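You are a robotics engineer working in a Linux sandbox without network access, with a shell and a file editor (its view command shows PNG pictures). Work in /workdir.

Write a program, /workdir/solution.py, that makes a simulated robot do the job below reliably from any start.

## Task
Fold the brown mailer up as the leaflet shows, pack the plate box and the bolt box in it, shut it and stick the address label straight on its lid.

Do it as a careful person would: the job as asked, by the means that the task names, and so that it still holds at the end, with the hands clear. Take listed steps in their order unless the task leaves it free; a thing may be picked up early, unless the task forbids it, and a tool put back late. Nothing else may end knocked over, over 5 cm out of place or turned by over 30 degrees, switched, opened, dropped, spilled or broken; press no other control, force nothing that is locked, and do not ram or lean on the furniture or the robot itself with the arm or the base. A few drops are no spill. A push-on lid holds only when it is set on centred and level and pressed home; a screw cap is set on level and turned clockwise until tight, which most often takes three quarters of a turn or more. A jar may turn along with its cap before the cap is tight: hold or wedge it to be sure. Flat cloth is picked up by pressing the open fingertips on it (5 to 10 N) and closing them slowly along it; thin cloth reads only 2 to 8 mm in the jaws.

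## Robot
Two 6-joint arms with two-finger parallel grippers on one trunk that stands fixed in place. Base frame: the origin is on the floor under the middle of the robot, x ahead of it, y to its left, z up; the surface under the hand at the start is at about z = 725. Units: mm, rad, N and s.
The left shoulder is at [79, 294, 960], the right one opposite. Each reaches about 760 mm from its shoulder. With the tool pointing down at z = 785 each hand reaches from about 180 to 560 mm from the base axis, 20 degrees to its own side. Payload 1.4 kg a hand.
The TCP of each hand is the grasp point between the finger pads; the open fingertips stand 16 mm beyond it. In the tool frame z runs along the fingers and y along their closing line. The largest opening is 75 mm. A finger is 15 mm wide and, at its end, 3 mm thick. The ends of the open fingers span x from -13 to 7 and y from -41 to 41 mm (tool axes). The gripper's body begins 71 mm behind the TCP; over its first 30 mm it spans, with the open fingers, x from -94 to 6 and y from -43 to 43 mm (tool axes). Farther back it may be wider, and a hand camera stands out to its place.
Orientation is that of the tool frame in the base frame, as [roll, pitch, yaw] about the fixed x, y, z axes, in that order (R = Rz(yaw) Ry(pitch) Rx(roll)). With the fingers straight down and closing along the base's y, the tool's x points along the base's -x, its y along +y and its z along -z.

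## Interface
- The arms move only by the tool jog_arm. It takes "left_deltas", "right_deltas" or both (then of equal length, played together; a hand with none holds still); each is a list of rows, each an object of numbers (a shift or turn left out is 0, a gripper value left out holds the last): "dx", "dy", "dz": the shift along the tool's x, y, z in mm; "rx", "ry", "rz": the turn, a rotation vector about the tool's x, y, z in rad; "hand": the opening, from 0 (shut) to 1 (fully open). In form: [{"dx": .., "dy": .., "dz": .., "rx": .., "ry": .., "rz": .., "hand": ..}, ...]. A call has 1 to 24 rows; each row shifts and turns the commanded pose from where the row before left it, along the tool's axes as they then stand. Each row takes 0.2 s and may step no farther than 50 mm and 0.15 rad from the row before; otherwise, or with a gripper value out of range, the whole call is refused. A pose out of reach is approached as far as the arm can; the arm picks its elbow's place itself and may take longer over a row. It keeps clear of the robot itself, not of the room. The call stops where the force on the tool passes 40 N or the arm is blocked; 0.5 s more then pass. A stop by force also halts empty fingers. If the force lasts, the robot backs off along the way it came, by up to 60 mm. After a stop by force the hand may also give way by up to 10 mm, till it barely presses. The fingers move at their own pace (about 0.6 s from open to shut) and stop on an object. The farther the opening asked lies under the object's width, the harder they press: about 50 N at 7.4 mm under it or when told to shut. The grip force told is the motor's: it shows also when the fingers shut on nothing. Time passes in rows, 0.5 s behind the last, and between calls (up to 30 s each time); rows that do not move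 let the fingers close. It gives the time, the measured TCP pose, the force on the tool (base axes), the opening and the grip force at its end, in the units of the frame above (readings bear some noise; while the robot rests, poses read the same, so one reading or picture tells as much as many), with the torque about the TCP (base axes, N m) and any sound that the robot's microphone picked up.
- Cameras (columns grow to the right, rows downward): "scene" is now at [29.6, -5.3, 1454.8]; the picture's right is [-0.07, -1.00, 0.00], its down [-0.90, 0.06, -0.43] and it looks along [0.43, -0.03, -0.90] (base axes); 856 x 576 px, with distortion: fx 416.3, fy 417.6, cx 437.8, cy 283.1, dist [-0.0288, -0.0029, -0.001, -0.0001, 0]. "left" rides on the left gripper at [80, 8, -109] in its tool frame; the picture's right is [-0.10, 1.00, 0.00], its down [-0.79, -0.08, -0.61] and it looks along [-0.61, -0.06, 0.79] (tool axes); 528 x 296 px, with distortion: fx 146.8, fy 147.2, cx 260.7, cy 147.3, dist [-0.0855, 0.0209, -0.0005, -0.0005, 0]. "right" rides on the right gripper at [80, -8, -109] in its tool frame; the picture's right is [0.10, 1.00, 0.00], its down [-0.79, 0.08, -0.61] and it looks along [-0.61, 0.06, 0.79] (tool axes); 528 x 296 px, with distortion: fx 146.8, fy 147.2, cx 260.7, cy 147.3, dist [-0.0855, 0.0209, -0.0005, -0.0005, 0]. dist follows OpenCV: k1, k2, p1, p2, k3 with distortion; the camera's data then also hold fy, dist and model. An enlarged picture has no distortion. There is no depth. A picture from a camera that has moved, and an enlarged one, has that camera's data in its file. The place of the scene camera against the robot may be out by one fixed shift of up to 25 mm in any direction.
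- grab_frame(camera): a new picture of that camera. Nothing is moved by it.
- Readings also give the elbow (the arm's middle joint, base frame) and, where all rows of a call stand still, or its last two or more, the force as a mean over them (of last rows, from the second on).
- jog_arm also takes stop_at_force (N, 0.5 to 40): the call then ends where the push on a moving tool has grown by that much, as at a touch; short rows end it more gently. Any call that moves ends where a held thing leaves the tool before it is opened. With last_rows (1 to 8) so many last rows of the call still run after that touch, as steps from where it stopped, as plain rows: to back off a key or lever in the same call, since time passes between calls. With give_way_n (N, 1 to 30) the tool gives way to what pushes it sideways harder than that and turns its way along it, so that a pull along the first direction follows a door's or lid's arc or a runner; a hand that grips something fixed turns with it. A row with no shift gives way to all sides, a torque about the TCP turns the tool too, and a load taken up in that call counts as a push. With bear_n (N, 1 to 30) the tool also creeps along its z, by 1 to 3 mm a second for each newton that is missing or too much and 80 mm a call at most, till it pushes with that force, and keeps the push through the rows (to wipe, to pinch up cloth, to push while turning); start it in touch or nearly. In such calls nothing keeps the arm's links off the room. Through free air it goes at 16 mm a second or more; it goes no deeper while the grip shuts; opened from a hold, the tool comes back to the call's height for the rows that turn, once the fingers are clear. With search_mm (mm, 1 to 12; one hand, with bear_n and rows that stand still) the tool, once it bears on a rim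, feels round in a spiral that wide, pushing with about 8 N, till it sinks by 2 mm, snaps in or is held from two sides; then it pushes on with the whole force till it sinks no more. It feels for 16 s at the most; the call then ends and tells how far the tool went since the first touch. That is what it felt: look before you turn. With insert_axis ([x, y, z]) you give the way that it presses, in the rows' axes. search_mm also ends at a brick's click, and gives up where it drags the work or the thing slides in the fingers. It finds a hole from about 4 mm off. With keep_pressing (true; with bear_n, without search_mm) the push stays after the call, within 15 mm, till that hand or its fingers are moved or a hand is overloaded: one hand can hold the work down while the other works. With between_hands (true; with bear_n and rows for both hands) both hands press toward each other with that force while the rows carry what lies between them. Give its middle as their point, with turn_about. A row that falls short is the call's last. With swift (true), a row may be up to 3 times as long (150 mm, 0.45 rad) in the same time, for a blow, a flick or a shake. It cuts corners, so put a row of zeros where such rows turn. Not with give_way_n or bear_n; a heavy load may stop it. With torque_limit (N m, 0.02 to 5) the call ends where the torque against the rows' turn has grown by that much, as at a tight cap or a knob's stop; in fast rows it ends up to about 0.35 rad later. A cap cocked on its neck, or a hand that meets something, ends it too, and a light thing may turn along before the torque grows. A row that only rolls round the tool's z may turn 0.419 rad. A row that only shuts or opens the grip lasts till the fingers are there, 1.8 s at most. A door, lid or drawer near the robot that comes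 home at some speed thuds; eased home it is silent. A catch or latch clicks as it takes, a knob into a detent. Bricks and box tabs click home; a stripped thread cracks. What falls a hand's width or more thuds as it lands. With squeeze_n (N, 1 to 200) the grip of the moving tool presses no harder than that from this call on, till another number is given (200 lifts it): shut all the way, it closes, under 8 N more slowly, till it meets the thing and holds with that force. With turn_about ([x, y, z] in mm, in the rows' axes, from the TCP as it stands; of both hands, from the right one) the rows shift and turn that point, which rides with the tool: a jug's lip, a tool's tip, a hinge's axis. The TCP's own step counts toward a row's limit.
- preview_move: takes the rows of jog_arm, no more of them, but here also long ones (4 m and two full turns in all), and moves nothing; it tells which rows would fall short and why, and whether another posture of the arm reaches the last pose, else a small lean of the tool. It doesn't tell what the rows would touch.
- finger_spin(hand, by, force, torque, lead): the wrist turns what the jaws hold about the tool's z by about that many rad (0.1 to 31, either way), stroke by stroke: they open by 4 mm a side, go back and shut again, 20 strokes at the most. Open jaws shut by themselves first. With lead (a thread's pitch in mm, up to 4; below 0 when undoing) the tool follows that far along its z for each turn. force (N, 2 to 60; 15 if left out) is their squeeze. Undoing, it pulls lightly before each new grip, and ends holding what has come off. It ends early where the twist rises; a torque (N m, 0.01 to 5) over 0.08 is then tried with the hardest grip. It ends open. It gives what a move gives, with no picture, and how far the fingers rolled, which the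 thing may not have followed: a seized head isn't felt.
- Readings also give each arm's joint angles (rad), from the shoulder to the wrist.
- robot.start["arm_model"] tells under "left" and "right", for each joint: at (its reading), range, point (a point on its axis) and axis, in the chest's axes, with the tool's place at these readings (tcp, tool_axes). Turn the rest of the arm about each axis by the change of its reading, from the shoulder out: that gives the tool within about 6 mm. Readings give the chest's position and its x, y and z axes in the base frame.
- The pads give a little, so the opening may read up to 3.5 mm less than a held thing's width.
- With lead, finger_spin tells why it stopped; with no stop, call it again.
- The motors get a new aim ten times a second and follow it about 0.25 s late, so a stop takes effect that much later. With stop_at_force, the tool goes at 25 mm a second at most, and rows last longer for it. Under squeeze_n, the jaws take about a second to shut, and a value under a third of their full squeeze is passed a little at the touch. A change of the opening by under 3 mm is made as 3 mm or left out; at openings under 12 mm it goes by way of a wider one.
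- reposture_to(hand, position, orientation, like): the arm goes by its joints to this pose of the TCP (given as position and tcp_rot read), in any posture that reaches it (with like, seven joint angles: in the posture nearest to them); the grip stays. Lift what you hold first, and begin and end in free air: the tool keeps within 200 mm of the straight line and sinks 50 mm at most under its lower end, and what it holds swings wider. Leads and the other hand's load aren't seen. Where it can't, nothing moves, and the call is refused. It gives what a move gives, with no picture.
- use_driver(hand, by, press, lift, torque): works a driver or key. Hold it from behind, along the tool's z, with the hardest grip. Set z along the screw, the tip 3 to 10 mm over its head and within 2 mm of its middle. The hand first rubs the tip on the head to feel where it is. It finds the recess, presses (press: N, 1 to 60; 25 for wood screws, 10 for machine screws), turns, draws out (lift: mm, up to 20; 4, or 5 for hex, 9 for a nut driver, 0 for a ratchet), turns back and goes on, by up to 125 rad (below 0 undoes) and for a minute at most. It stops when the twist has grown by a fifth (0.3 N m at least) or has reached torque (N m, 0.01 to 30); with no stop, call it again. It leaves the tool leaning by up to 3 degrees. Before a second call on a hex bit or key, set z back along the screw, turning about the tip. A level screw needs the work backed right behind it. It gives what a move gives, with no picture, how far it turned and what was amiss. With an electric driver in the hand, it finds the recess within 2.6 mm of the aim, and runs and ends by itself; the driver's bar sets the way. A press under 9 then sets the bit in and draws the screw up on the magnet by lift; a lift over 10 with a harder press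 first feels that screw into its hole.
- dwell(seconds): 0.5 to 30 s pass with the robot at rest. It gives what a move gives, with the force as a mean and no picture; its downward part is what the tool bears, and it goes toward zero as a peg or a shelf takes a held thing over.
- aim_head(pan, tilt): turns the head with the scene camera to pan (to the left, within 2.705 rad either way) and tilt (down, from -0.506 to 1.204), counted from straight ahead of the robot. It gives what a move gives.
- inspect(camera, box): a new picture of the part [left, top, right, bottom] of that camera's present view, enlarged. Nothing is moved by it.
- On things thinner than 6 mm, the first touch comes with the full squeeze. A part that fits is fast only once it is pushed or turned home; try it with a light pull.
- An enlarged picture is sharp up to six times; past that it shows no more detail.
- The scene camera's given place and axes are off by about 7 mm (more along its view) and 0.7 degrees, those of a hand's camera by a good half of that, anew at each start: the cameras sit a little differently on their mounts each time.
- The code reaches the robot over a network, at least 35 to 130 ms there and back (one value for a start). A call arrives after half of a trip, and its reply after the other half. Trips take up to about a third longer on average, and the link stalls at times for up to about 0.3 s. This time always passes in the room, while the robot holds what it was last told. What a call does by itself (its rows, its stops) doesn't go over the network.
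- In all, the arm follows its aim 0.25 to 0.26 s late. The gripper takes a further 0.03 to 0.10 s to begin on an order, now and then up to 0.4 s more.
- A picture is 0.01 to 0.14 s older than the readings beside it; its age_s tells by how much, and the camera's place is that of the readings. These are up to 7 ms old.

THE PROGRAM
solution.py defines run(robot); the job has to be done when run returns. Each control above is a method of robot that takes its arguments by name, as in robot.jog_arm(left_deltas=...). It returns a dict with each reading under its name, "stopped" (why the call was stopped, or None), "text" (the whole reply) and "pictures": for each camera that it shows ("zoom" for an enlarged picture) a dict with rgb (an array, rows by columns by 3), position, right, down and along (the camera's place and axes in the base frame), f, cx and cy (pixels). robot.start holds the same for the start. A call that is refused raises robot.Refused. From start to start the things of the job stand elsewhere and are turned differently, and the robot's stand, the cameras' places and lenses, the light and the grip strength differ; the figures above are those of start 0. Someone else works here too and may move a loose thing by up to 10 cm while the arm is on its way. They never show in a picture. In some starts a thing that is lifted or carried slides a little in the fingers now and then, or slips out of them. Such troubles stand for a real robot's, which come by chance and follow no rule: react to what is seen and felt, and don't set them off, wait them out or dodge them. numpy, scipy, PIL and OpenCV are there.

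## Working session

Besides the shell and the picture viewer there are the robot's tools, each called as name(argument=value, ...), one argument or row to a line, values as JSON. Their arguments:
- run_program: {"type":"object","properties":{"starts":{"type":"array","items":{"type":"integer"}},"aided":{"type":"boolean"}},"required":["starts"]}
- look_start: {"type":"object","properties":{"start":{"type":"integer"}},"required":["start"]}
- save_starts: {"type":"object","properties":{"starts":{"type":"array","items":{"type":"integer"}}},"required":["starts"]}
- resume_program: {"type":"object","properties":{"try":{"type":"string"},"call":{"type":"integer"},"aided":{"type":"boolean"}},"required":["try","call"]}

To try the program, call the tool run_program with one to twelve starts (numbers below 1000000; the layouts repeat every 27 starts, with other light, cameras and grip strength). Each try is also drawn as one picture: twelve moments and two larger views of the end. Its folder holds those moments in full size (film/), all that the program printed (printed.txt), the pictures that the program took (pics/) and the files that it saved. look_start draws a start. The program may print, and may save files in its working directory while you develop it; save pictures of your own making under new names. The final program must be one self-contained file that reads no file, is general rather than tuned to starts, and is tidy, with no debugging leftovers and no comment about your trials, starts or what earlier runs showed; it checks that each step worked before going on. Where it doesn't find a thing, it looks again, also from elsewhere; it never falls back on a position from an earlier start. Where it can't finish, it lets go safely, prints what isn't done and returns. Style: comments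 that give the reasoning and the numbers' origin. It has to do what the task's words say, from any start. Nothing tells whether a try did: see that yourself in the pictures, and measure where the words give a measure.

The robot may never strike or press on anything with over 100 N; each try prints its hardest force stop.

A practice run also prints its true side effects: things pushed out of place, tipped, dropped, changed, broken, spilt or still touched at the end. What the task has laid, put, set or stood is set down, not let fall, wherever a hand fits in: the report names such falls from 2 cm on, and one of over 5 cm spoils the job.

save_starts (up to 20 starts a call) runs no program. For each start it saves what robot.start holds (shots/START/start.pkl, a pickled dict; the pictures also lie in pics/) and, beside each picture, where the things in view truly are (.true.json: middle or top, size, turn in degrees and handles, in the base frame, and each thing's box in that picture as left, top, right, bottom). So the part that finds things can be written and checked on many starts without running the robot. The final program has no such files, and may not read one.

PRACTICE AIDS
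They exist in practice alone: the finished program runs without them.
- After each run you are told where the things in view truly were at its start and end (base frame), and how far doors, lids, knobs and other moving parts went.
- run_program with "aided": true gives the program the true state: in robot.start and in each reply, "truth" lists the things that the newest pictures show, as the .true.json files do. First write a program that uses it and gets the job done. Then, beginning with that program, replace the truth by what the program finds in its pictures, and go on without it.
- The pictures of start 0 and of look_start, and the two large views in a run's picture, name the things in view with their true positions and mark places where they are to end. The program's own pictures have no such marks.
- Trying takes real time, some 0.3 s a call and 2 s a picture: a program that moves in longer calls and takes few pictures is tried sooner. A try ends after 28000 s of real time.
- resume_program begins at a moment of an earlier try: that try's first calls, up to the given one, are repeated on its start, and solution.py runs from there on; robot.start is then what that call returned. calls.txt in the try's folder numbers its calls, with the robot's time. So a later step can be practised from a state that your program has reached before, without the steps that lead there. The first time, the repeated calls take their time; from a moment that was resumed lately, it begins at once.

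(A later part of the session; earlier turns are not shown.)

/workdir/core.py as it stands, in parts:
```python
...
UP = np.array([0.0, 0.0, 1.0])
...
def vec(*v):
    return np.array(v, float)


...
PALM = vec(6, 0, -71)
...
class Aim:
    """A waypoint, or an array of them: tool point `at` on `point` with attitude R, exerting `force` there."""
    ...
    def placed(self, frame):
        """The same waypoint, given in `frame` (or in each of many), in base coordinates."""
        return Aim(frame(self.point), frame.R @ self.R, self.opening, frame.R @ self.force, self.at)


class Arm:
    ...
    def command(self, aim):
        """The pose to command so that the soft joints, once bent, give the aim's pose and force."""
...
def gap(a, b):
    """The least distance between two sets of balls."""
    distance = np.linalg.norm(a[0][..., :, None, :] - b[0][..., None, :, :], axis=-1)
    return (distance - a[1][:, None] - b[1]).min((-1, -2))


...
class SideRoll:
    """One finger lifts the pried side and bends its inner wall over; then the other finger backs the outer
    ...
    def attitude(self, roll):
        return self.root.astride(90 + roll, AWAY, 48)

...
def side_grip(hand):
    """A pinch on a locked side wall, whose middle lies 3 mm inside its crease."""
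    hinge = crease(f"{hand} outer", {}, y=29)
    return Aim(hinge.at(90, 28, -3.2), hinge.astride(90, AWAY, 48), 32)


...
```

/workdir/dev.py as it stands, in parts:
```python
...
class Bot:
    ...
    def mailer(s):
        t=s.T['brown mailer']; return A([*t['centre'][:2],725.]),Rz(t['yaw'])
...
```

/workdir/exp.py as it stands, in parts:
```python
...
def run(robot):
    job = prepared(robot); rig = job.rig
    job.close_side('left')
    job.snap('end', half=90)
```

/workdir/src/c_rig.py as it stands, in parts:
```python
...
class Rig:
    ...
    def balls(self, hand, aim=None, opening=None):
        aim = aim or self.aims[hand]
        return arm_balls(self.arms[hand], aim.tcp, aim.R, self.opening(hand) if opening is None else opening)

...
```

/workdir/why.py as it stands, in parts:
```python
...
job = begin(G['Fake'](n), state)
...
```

View /workdir/runs/128_start41/film.png

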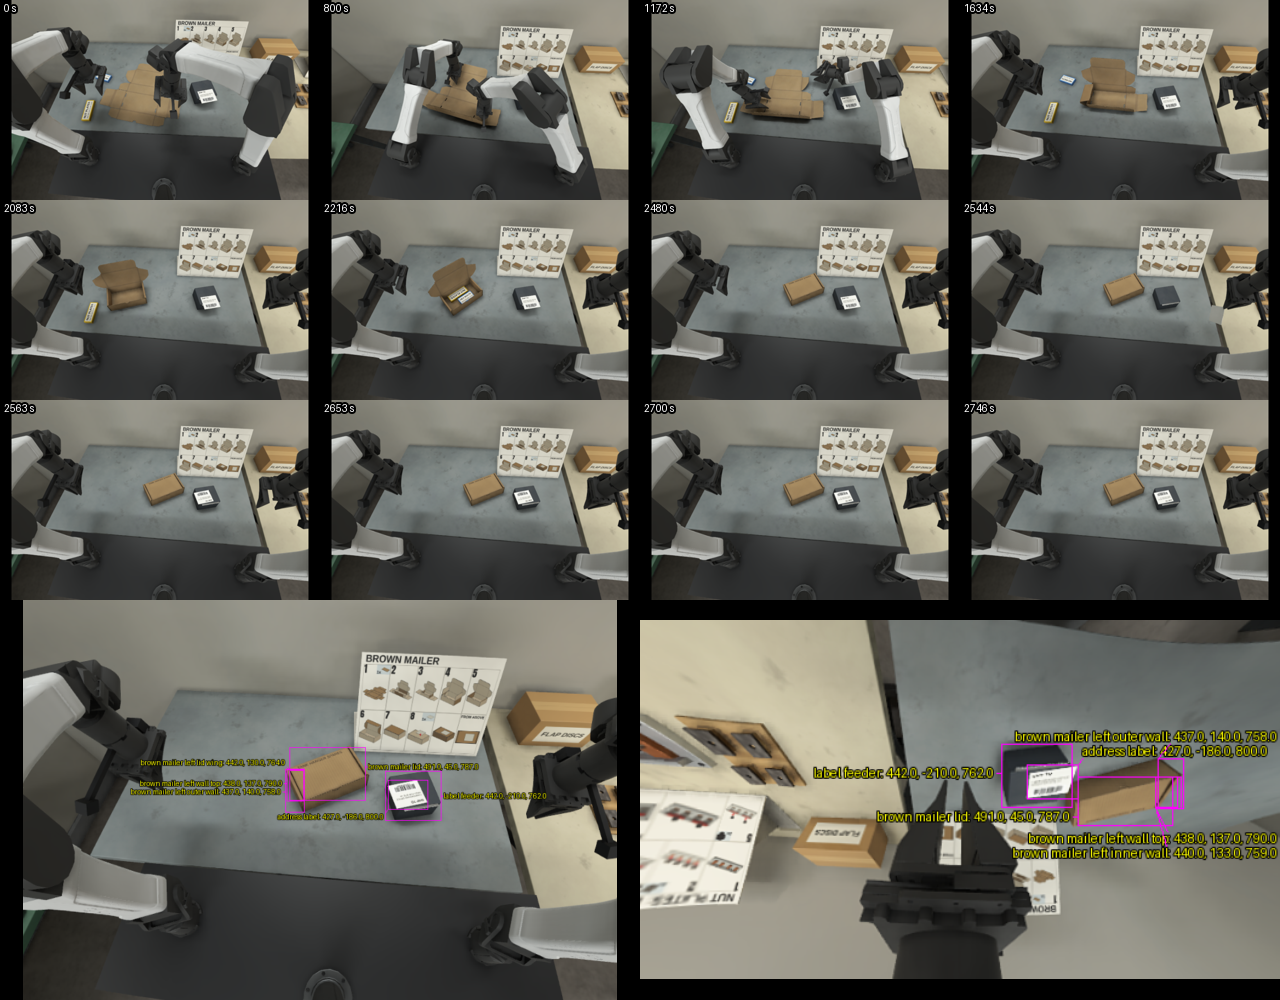

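```bash
cd /workdir && awk '/bolt box packed/{f=1} f' runs/128_start47/verbose.txt | cut -c1-230 | head -60; sed -n 140,280p src/a_base.py
```

```text
== 1212s bolt box packed
 arranged [432 -2] -90 worth [-103 12 -68 15 -45 -319]
 look share 0.77 moved [0 -0] -0.0
 true/seen | err [-7 -4] 0.2
 grip bolt box (-30, 180, -20, 0) [-2 -0 19]
 shove bolt box [-122 44 0] room 35
 travel left attempt 0 lack 0 need 20
1225s travel:1556 l e[-0 -2 2] F[-1 -4 -0] w0/44 
1229s draw:1810 l e[-2 -3 -4] F[-0 -1 7] w0/45 
1230s draw:1810 l e[1 -1 -1] F[1 -3 11] w0/44 
1232s draw:1822 l e[-1 -3 -5] F[2 4 11] w0/45 
1233s draw:1822 l e[-0 0 -5] F[2 5 10] w0/45 | lid=3
1234s draw:1822 l e[-1 2 -5] F[1 4 10] w0/45 | back=91 M[433 2 726]-86
1235s draw:1822 l e[-1 -3 -5] F[1 5 11] w0/44 | Lwing=18 lid=5 M[424 1 726]-82
1236s draw:1822 l e[0 -0 -5] F[2 5 8] w0/45 | M[417 -1 726]-78
1237s draw:1822 l e[-2 0 -5] F[1 4 9] w0/45 | Lwing=20 M[412 -2 726]-75
 slid miss [-0 -2 0] bias [0 -0 0]
1240s draw:1830 l e[-1 -2 -3] F[0 -2 1] w0/44 | Lwing=15 lid=1
 travel left attempt 0 lack 0 need 20
1244s travel:1556 l e[0 1 -0] F[1 1 -1] w0/45 
 grip bolt box (0, 180, 10, 0) [25 6 28]
 travel left attempt 0 lack 0 need 20
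1250s travel:1556 l e[-2 -2 2] F[-1 -3 -1] w72/0 
1250s settle:534 l e[-2 -2 2] F[-1 -1 0] w72/0 
1251s settle:534 l e[-1 -1 2] F[-1 -2 -0] w72/0 
 hover [5 15 -0] -0.2 share 1.00
1254s pick:2271 l e[1 0 2] F[-1 -1 0] w72/0 
1257s pick:2272 l e[0 -2 1] F[-1 -2 -0] w49/17 
1258s put_in:2288 l e[-0 -2 -6] F[-0 -1 -1] w49/17 
 travel left attempt 39 lack 0 need 20
1267s travel:1556 l e[1 -3 -3] F[-2 -3 -2] w49/16 
 approach 0.16
 search 0.72 [405 -7 725] -74
1269s pack:2327 l e[34 16 -4] F[-4 -1 -2] w49/17 | lid=-1
 travel left attempt 103 lack 0 need 13
1276s left hand out of reach, approached as far as the arm can: row 24 (row 24: joint 4 at its end (1 is at the shoulder); short by 26.0 mm and 0.122 rad)
 BLOCKED the bolt box is not packed: left hand out of reach, approached as far as the arm can: row 24
 travel left attempt 0 lack 0 need 20
1290s travel:1556 l e[3 3 2] F[-0 3 0] w49/17 
 reset left
1291s travel:1561 l e[1 0 -1] F[0 1 -0] w49/16 
 travel right attempt 0 lack 0 need 20
1292s travel:1556 r e[0 1 0] F[-0 0 1] w44/0 
 reset right
1294s travel:1561 r e[0 1 0] F[0 -0 0] w44/0 
 look share 0.77 moved [0 -1] -0.2
 true/seen | err [-7 -4] 0.2
== 1294s bolt box packed RETRY
 arranged [404 -7] -74 worth [-197 23 -169 24 -155 -320]
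 look share 0.77 moved [-0 -0] 0.0
 true/seen | err [-7 -4] 0.2
 travel left attempt 0 lack 0 need 20
1300s travel:1556 l e[1 0 -2] F[0 -1 -1] w49/17 
 travel left attempt 0 lack 0 need 20
1304s travel:1556 l e[3 -1 1] F[1 -2 -3] w49/16 
 travel left attempt 0 lack 0 need 20
1309s heard: thud, thud
1309s travel:1556 l e[-1 -3 -0] F[-0 -0 1] w75/0 
 travel left attempt 0 lack 0 need 20
1316s travel:1556 l e[1 -1 1] F[-0 -2 -0] w75/0 

    def __init__(self, point, R, opening=None, force=None, at=TIP):
        self.point, self.R, self.opening, self.at = np.asarray(point, float), R, opening, at
        self.force = np.zeros(3) if force is None else np.asarray(force, float)

    @property
    def tcp(self):
        return self.point - self.R @ self.at

    def moved(self, shift, opening=None, force=None):
        return Aim(self.point + shift, self.R, self.opening if opening is None else opening, force, self.at)

    def placed(self, frame):
        """The same waypoint, given in `frame` (or in each of many), in base coordinates."""
        return Aim(frame(self.point), frame.R @ self.R, self.opening, frame.R @ self.force, self.at)


class Arm:
    """Kinematics of one arm, with its link lengths taken from robot.start["arm_model"]."""

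    JOINTS = [0, 1, 3, 4, 5, 6]       # the third of the seven readings is no joint and stays 0
    # N m per rad: the torque read over how far each joint stays behind its command.
    # The links bend by another 6 % of that, which only the hand's camera shows.
    STIFFNESS = vec(80, 80, 80, 10, 10, 10) / 1.06

    # What the calibration may find, as standard deviations: offsets of the six joints (degrees), a shift
    # of the whole arm (mm), and the hand camera's shift (mm) and turn (degrees) on its mount.
    SLACK = vec(1, 1, 1, 4, 4, 4, 10, 10, 10, 3, 3, 3, 0.4, 0.4, 0.4)

    def __init__(self, model, chest):
        self.errors = np.zeros(len(self.SLACK))
        self.load = np.zeros((0, 4))       # balls that fill what the hand carries
        pick = lambda key: np.array(model[key], float)[self.JOINTS]
        self.rest, self.range = pick("at"), pick("range")
        self.points, self.axes = pick("point") + chest, unit(pick("axis"))
        self.crosses = np.cross(np.eye(3), self.axes[:, None])
        self.tcp = np.array(model["tcp"]) + chest
        u, _, v = np.linalg.svd(np.array(model["tool_axes"]).T)
        self.R = u @ v
        # With all joints at zero the arm stands upright, which lays its lengths bare.
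        p, R, pts, axs = self.chain(np.zeros(6))
        self.sign = -np.sign(axs[0, 2])
        self.foot, self.shoulder = pts[0], pts[1]
        self.upper = np.linalg.norm(pts[2] - pts[1])
        fore = pts[3] - pts[2]
        self.fore, self.crank = np.linalg.norm(fore), np.arctan2(fore[0], fore[2])
        wrist = vec(pts[5, 0], pts[4, 1], pts[4, 2])
        self.neck, self.wrist = np.linalg.norm(wrist - pts[3]), R.T @ (wrist - p)

    def chain(self, q):
        """TCP poses and the joints' points and axes, for joint angles of any leading shape."""
        R, t, pts, axs = np.eye(3) + 0 * q[..., :1, None], 0 * q[..., :3], [], []
        for i, (point, axis, cross) in enumerate(zip(self.points, self.axes, self.crosses)):
            pts.append(R @ point + t)
            axs.append(R @ axis)
            angle = q[..., i, None, None] - self.rest[i]
            R = R + R @ (np.sin(angle) * cross + (1 - np.cos(angle)) * (cross @ cross))
            t = pts[-1] - R @ point
        return R @ self.tcp + t, R @ self.R, np.stack(pts, -2), np.stack(axs, -2)

    def solve(self, p, R, true=True):
        """Joint readings for true (or read) TCP poses of any leading shape, their least distance from a
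        limit (negative if out of reach), and the places of shoulder, elbow, wrist pitch joint and wrist."""
        dot = lambda a, b: (a * b).sum(-1)
        offsets, shift = np.radians(self.errors[:6]) * true, self.errors[6:9] * true
        wrist = p - shift + R @ self.wrist
        azimuth = np.arctan2(wrist[..., 1] - self.foot[1], wrist[..., 0] - self.foot[0])
        out = np.stack([np.cos(azimuth), np.sin(azimuth), 0 * azimuth], -1)
        across = np.cross(UP, out)
        z, x = R[..., 2], R[..., 0]
        pitch = np.arctan2(dot(z, out), z[..., 2]) % (2 * np.pi)
        neck = np.sin(pitch)[..., None] * out + np.cos(pitch)[..., None] * UP
        joint = wrist - self.neck * neck
        shoulder = vec(*self.foot[:2], self.shoulder[2]) + (self.shoulder[0] - self.foot[0]) * out
        r, h = dot(joint - shoulder, out), (joint - shoulder)[..., 2]
        bend = (r * r + h * h - self.upper ** 2 - self.fore ** 2) / (2 * self.upper * self.fore)
        gamma = np.arccos(np.clip(bend, -1, 1))
        q2 = np.arctan2(r, h) - np.arctan2(self.fore * np.sin(gamma), self.upper + self.fore * np.cos(gamma))
        q3 = gamma - self.crank
        x0 = np.cos(pitch)[..., None] * out - np.sin(pitch)[..., None] * UP
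        q = np.stack([-self.sign * azimuth, q2, q3, pitch - q2 - q3,
                      np.arccos(np.clip(-self.sign * dot(z, across), -1, 1)),
                      -self.sign * np.arctan2(dot(np.cross(x0, x), z), dot(x0, x))], -1) - offsets
        margin = np.minimum(q - self.range[:, 0], self.range[:, 1] - q).min(-1)
        # A nearly stretched elbow counts as a limit too: there the arm cannot push along itself.
        margin = np.minimum(margin, 3 * (0.94 - bend))
        elbow = shoulder + self.upper * (np.sin(q2)[..., None] * out + np.cos(q2)[..., None] * UP)
        return q, margin, np.stack([shoulder, elbow, joint, wrist], -2) + shift

    def place(self, q, errors=None):
        """The true pose at these joint readings."""
        errors = self.errors if errors is None else errors
        p, R = self.chain(q + np.radians(errors[:6]))[:2]
        return p + errors[6:9], R

    def true(self, p, R, errors=None):
        """The true pose for a pose as it is read."""
        q = self.solve(p, R, False)[0]
        (p0, R0), (p1, R1) = self.chain(q)[:2], self.place(q, errors)
        return p + p1 - p0, R1 @ R0.T @ R

    def command(self, aim):
        """The pose to command so that the soft joints, once bent, give the aim's pose and force."""
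        q = self.solve(aim.tcp, aim.R)[0]
        p0, R0, pts, axs = self.chain(q + np.radians(self.errors[:6]))
        levers = np.cross(axs, (aim.point - self.errors[6:9])[..., None, :] - pts)
        p1, R1 = self.chain(q + (levers * aim.force[..., None, :]).sum(-1) / 1000 / self.STIFFNESS)[:2]
        return aim.tcp + p1 - p0 - self.errors[6:9], R1 @ np.swapaxes(R0, -1, -2) @ aim.R


def hand_balls(opening):
    """Balls (x, y, z, radius; tool frame) that fill fingers, slide, motor and camera."""
    finger = [(1, 1, 13, 3), (-4, 3, 0, 6), (-2, 4, -15, 7), (-20, 4, -12, 6), (-2, 7, -32, 9),
              (-22, 7, -32, 9), (-42, 6, -32, 8)]
    balls = [(x, s * (opening / 2 + y), z, r) for x, y, z, r in finger for s in (-1, 1)]
    balls += [(x, s * (opening / 2 + 10), -58, 13) for x in (-6, -32, -58, -85) for s in (-1, 1)]
    balls += [(x, y, -86, 20) for x in (-12, -44, -76) for y in (-26, 0, 26)]
    balls += [(-44, 0, -120, 34), (-44, 0, -166, 40), (10, 0, -127, 9), (35, 0, -127, 9),
              (60, 0, -127, 9), (86, 0, -126, 22)]
    return np.array(balls, float)


LINKS = 11       # so many of an arm's balls, the last, fill the wrist's motor and the links


def arm_balls(arm, p, R, opening):
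    """Centres (leading shape of p, ball, 3) and radii of the balls that fill a whole arm."""
    hand = np.vstack([hand_balls(opening), arm.load])
    joints = arm.solve(p, R)[2]
    t = np.linspace(0.2, 1, 5)[:, None]
    links = [joints[..., i, None, :] * (1 - t) + joints[..., i + 1, None, :] * t for i in (0, 1)]
    shoulder, elbow, joint, wrist = np.moveaxis(joints, -2, 0)
    motor = wrist + 65 * unit(np.cross(wrist - joint, np.cross(elbow - shoulder, joint - elbow)))
    centres = p[..., None, :] + hand[:, :3] @ np.swapaxes(R, -1, -2)
    return np.concatenate([centres, motor[..., None, :]] + links, -2), np.r_[hand[:, 3], 35, np.full(10, 42.0)]


def gap(a, b):
    """The least distance between two sets of balls."""
    distance = np.linalg.norm(a[0][..., :, None, :] - b[0][..., None, :, :], axis=-1)
    return (distance - a[1][:, None] - b[1]).min((-1, -2))
```

```bash
cd /workdir && cat why.py; cat runs/128_start46/marks.txt | tail -8; awk '/right side roll/{f=1} f' runs/128_start46/verbose.txt | cut -c1-210 | grep -v "travel" | sed -n 18,60p
```

```text
# python3 why.py state.pkl 'python code using job, why(frame, work)'
import sys, os, runpy, pickle, re
sys.path.insert(0, '/workdir'); os.environ['DRY'] = '1'
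src = open('/workdir/dry.py').read().split("D='/workdir/tmp/dry'")[0]
G = {}; exec(src, G)
state = os.path.abspath(sys.argv[1]); n = int(re.search(r'start(\d+)', state)[1]) % 27
os.makedirs('/workdir/tmp/why', exist_ok=True); os.chdir('/workdir/tmp/why')
import glob
core = ''.join(open(f).read() for f in sorted(glob.glob('/workdir/src/[a-y]_*.py'))) + open('/workdir/devlayer.py').read()
exec(compile(core, 'core', 'exec'))
job = begin(G['Fake'](n), state)
Job.note = lambda s, *t: print('  ', *t)
def why(frame, work, below=14):
    print('place', frame.origin[:2], f'{frame.yaw:.0f}', 'space+5', job.space(frame[None])[0] + 5)
    for hand, steps in work.items():
        arm = job.rig.arms[hand]
        for i, step in enumerate(steps):
            aim = step.placed(frame); c, r = arm_balls(arm, aim.tcp, aim.R, step.opening)
            q = arm.solve(aim.tcp, aim.R)[0]
            d = {'margin': 100 * job.rig.margin(hand, aim.tcp, aim.R), 'cmd': 100 * job.rig.margin(hand, *arm.command(aim)) + 4}
            for name, cloud in job.things.items(): d[name] = (cKDTree(cloud - 6 * UP * ('box' in name)).query(c)[0] - r).min()
            d['card'] = (cKDTree(frame(card_points(job.angles))).query(c[-LINKS:])[0] - r[-LINKS:]).min() + 10
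            if step.tcp[2] < 25 and step.force[2] < -5: d['edge'] = aim.tcp[0] - job.edge - 25
            low = {k: round(float(v)) for k, v in d.items() if v < below}
            if low: print(' ', hand, i, low, 'q', np.degrees(q))
exec(sys.argv[2])
front_wall_has_sunk 331
left_side_roll 340
back_wall_has_sunk 420
left_side_roll 433
right_side_wall_locked 547
right_back_ear_folded_ 549
right_front_ear_folded 560
right_side_roll 571
1114s roll_side:2053 l e[5 1 0] F[-2 -4 16] w10/26 r e[5 -5 -4] F[0 -1 1] w39/0 | Rinner=93 Router=89
1115s roll_side:2063 l e[5 1 0] F[-3 -3 15] w10/26 r e[5 2 2] F[1 -2 2] w18/6 | Rbe=90 Rfe=90 Rinner=131
1117s stopped in row 3 (right hand): the held thing left the tool; the commanded pose is now the measured one
1135s latch_side:2079 l e[7 1 0] F[-2 0 15] w10/33 r e[3 -1 -3] F[-0 1 4] w13/3 | Rinner=124 Rtop=48 M[418 -55 727]-102
1137s latch_side:2082 l e[7 1 0] F[-1 1 16] w10/33 r e[1 -1 -2] F[2 -0 8] w11/12 | Rinner=121 Rtop=59
1139s latch_side:2082 l e[7 1 0] F[-1 3 15] w10/34 r e[1 -2 -3] F[1 -0 13] w11/10 
1141s latch_side:2082 l e[7 1 0] F[-2 1 17] w10/33 r e[1 -1 -8] F[1 2 13] w11/11 | Rinner=119 Rtop=60
1142s latch_side:2082 l e[7 1 -0] F[-1 2 15] w10/33 r e[1 -0 -2] F[3 -1 20] w11/12 
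1144s latch_side:2089 l e[7 1 -0] F[-1 1 14] w10/33 r e[4 -1 -1] F[4 -0 24] w10/22 
1145s latch_side:2089 l e[7 1 0] F[-2 1 15] w10/33 r e[1 1 1] F[7 -1 24] w11/27 | Rinner=116 Rtop=63
1146s latch_side:2089 l e[7 1 0] F[-3 0 16] w10/33 r e[-2 0 -1] F[6 -1 22] w14/27 | Rinner=111 Rtop=69
1148s latch_side:2089 l e[7 1 0] F[-0 2 16] w10/33 r e[-4 0 -2] F[7 -2 23] w19/27 | Rinner=106 Rtop=74
1149s latch_side:2089 l e[7 1 0] F[-2 1 16] w10/33 r e[-6 0 -1] F[6 -4 21] w22/26 | Rinner=101 Rtop=79
1150s heard: click, click
1150s latch_side:2089 l e[7 1 0] F[-2 1 16] w10/33 r e[-8 0 -1] F[6 -2 23] w25/28 | Rinner=99 Rtop=81
1153s right hand out of reach, approached as far as the arm can: row 1 (row 1: the arm would meet the other arm; short by 5.0 mm and 0.017 rad)
 BLOCKED the right side wall is not locked: right hand out of reach, approached as far as the arm can: row 1
1167s right hand out of reach, approached as far as the arm can: row 1 (row 1: the arm would meet the other arm; short by 8.0 mm and 0.035 rad) stopped in row 2 (right hand): the arm was blocked; the commanded 
 STOP l F[5 5 0] T[-5 7 -5] q[41 38 0 123 -29 113 18] m0.92 r F[-5 -6 9] T[21 -1 14] q[38 37 0 125 -10 138 31] m0.70 {'squeeze_n': 200}
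 BLOCKED recover: stopped in row 2 (right hand): the arm was blocked; the commanded pose is now the measured one
1180s right hand out of reach, approached as far as the arm can: row 6 (row 6: the arm would meet the other arm; short by 11.0 mm and 0.0 rad)
 BLOCKED recover: right hand out of reach, approached as far as the arm can: row 6
1196s stopped in row 16 (left hand): the force on the tool passed its limit at 42 N (the readings are from after the stop); the commanded pose is now the measured one
 STOP l F[-1 -4 -5] T[10 -2 4] q[ 0 8 0 115 32 86 -1] m0.97 r F[-2 3 3] T[-3 3 -4] q[48 30 0 118 -39 114 42] m0.85 {}
 BLOCKED recover: stopped in row 16 (left hand): the force on the tool passed its limit at 42 N (the readings are from after the stop); the commanded pose is now the measured one
CRASH GiveUp('an arm is stuck') run:2921 persist:2602 <lambda>:2920 fold_side:2673 ensure:2595 recover:2558
SNAP 14 1208s crash: Lbe=90 Lfe=90 Linner=92 Louter=90 Ltop=88 Lwing=17 Rbe=90 Rfe=90 Rinner=102 Router=90 Rtop=77 | [393.0, 187.0, 864.0] yaw -90 tilt 25 | plate [-58 221 -129] -11.0 t0 | bolt [-72 6 -130] -62
END real 1619s cpu 130s sim 1208s calls 666
```

```bash
cd /workdir && cat > tmp/gaps.py <<'EOF'
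import glob,re,sys,subprocess
code='''
move=SideRoll("right"); rig=job.rig
g=side_grip("left").placed(job.mailer)
lc=Aim(*rig.arms["left"].command(Aim(g.tcp+g.R@vec(6,0,-25),g.R,0,-14*UP,vec(6,0,-25))),9,at=np.zeros(3))
out=[]
for roll in (0,10,20,26,32):
    a=Aim(move.palm,move.attitude(roll),20,-22*UP,PALM).placed(job.mailer)
    c=Aim(*rig.arms["right"].command(a),20,at=np.zeros(3))
    A,B=rig.balls("right",c,20),rig.balls("left",lc,9)
    D=np.linalg.norm(A[0][:,None]-B[0],axis=-1)-A[1][:,None]-B[1]
    i,j=np.unravel_index(D.argmin(),D.shape)
    out.append(f"{roll}: {gap(rig.balls('right',a,20),rig.balls('left',g,9)):.0f}/{D.min():.0f}({i-len(A[1])},{j-len(B[1])})")
print(job.mailer.origin[:2],round(float(job.mailer.yaw)),*out)
'''
for f in sorted(glob.glob('runs/128_*/right_side_roll.pkl')):
    print(f.split('/')[1],subprocess.run(['python3','why.py',f,code],capture_output=True,text=True).stdout.strip()[-200:])
EOF
python3 tmp/gaps.py
```

```text
128_start2 [495. 157.] -84 0: 101/123(-11,-20) 10: 81/103(-11,-20) 20: 63/83(-11,-20) 26: 53/72(-11,-20) 32: 45/62(-11,-20)
128_start21 [412. 166.] -101 0: 83/97(-11,-23) 10: 62/72(-11,-23) 20: 43/47(-11,-23) 26: 35/33(-11,-23) 32: 26/21(-11,-23)
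128_start25 [416.  84.] -100 0: 88/106(-11,-20) 10: 68/83(-11,-20) 20: 52/60(-11,-20) 26: 41/47(-11,-20) 32: 32/34(-11,-20)
128_start35 [400. 196.] -101 0: 81/92(-11,-23) 10: 60/66(-11,-23) 20: 42/42(-11,-23) 26: 34/29(-11,-23) 32: 25/16(-11,-26)
128_start36 [476.   8.] 261 0: 93/110(-11,-11) 10: 72/90(-11,-11) 20: 54/71(-11,-11) 26: 45/61(-11,-11) 32: 38/52(-11,-11)
128_start41 [390. 243.] -85 0: 99/108(-11,-23) 10: 78/86(-11,-23) 20: 57/65(-11,-23) 26: 46/53(-11,-23) 32: 30/49(-11,-23)
128_start46 [407. -48.] -102 0: 83/97(-11,-11) 10: 62/76(-11,-11) 20: 44/56(-11,-11) 26: 35/46(-11,-11) 32: 29/37(-11,-11)
128_start47 [429.  -4.] -91 0: 87/112(-11,-11) 10: 67/93(-11,-11) 20: 48/76(-11,-11) 26: 38/68(-11,-11) 32: 30/61(-11,-11)
128_start53 [396. 252.] -86 0: 97/114(-11,-23) 10: 75/91(-11,-23) 20: 55/69(-11,-23) 26: 86/52(-11,-26) 32: 32/91(-16,-26)
128_start6 [430. 171.] -88 0: 97/127(-11,-23) 10: 77/105(-11,-23) 20: 59/84(-11,-23) 26: 51/71(-11,-23) 32: 40/60(-11,-23)
```

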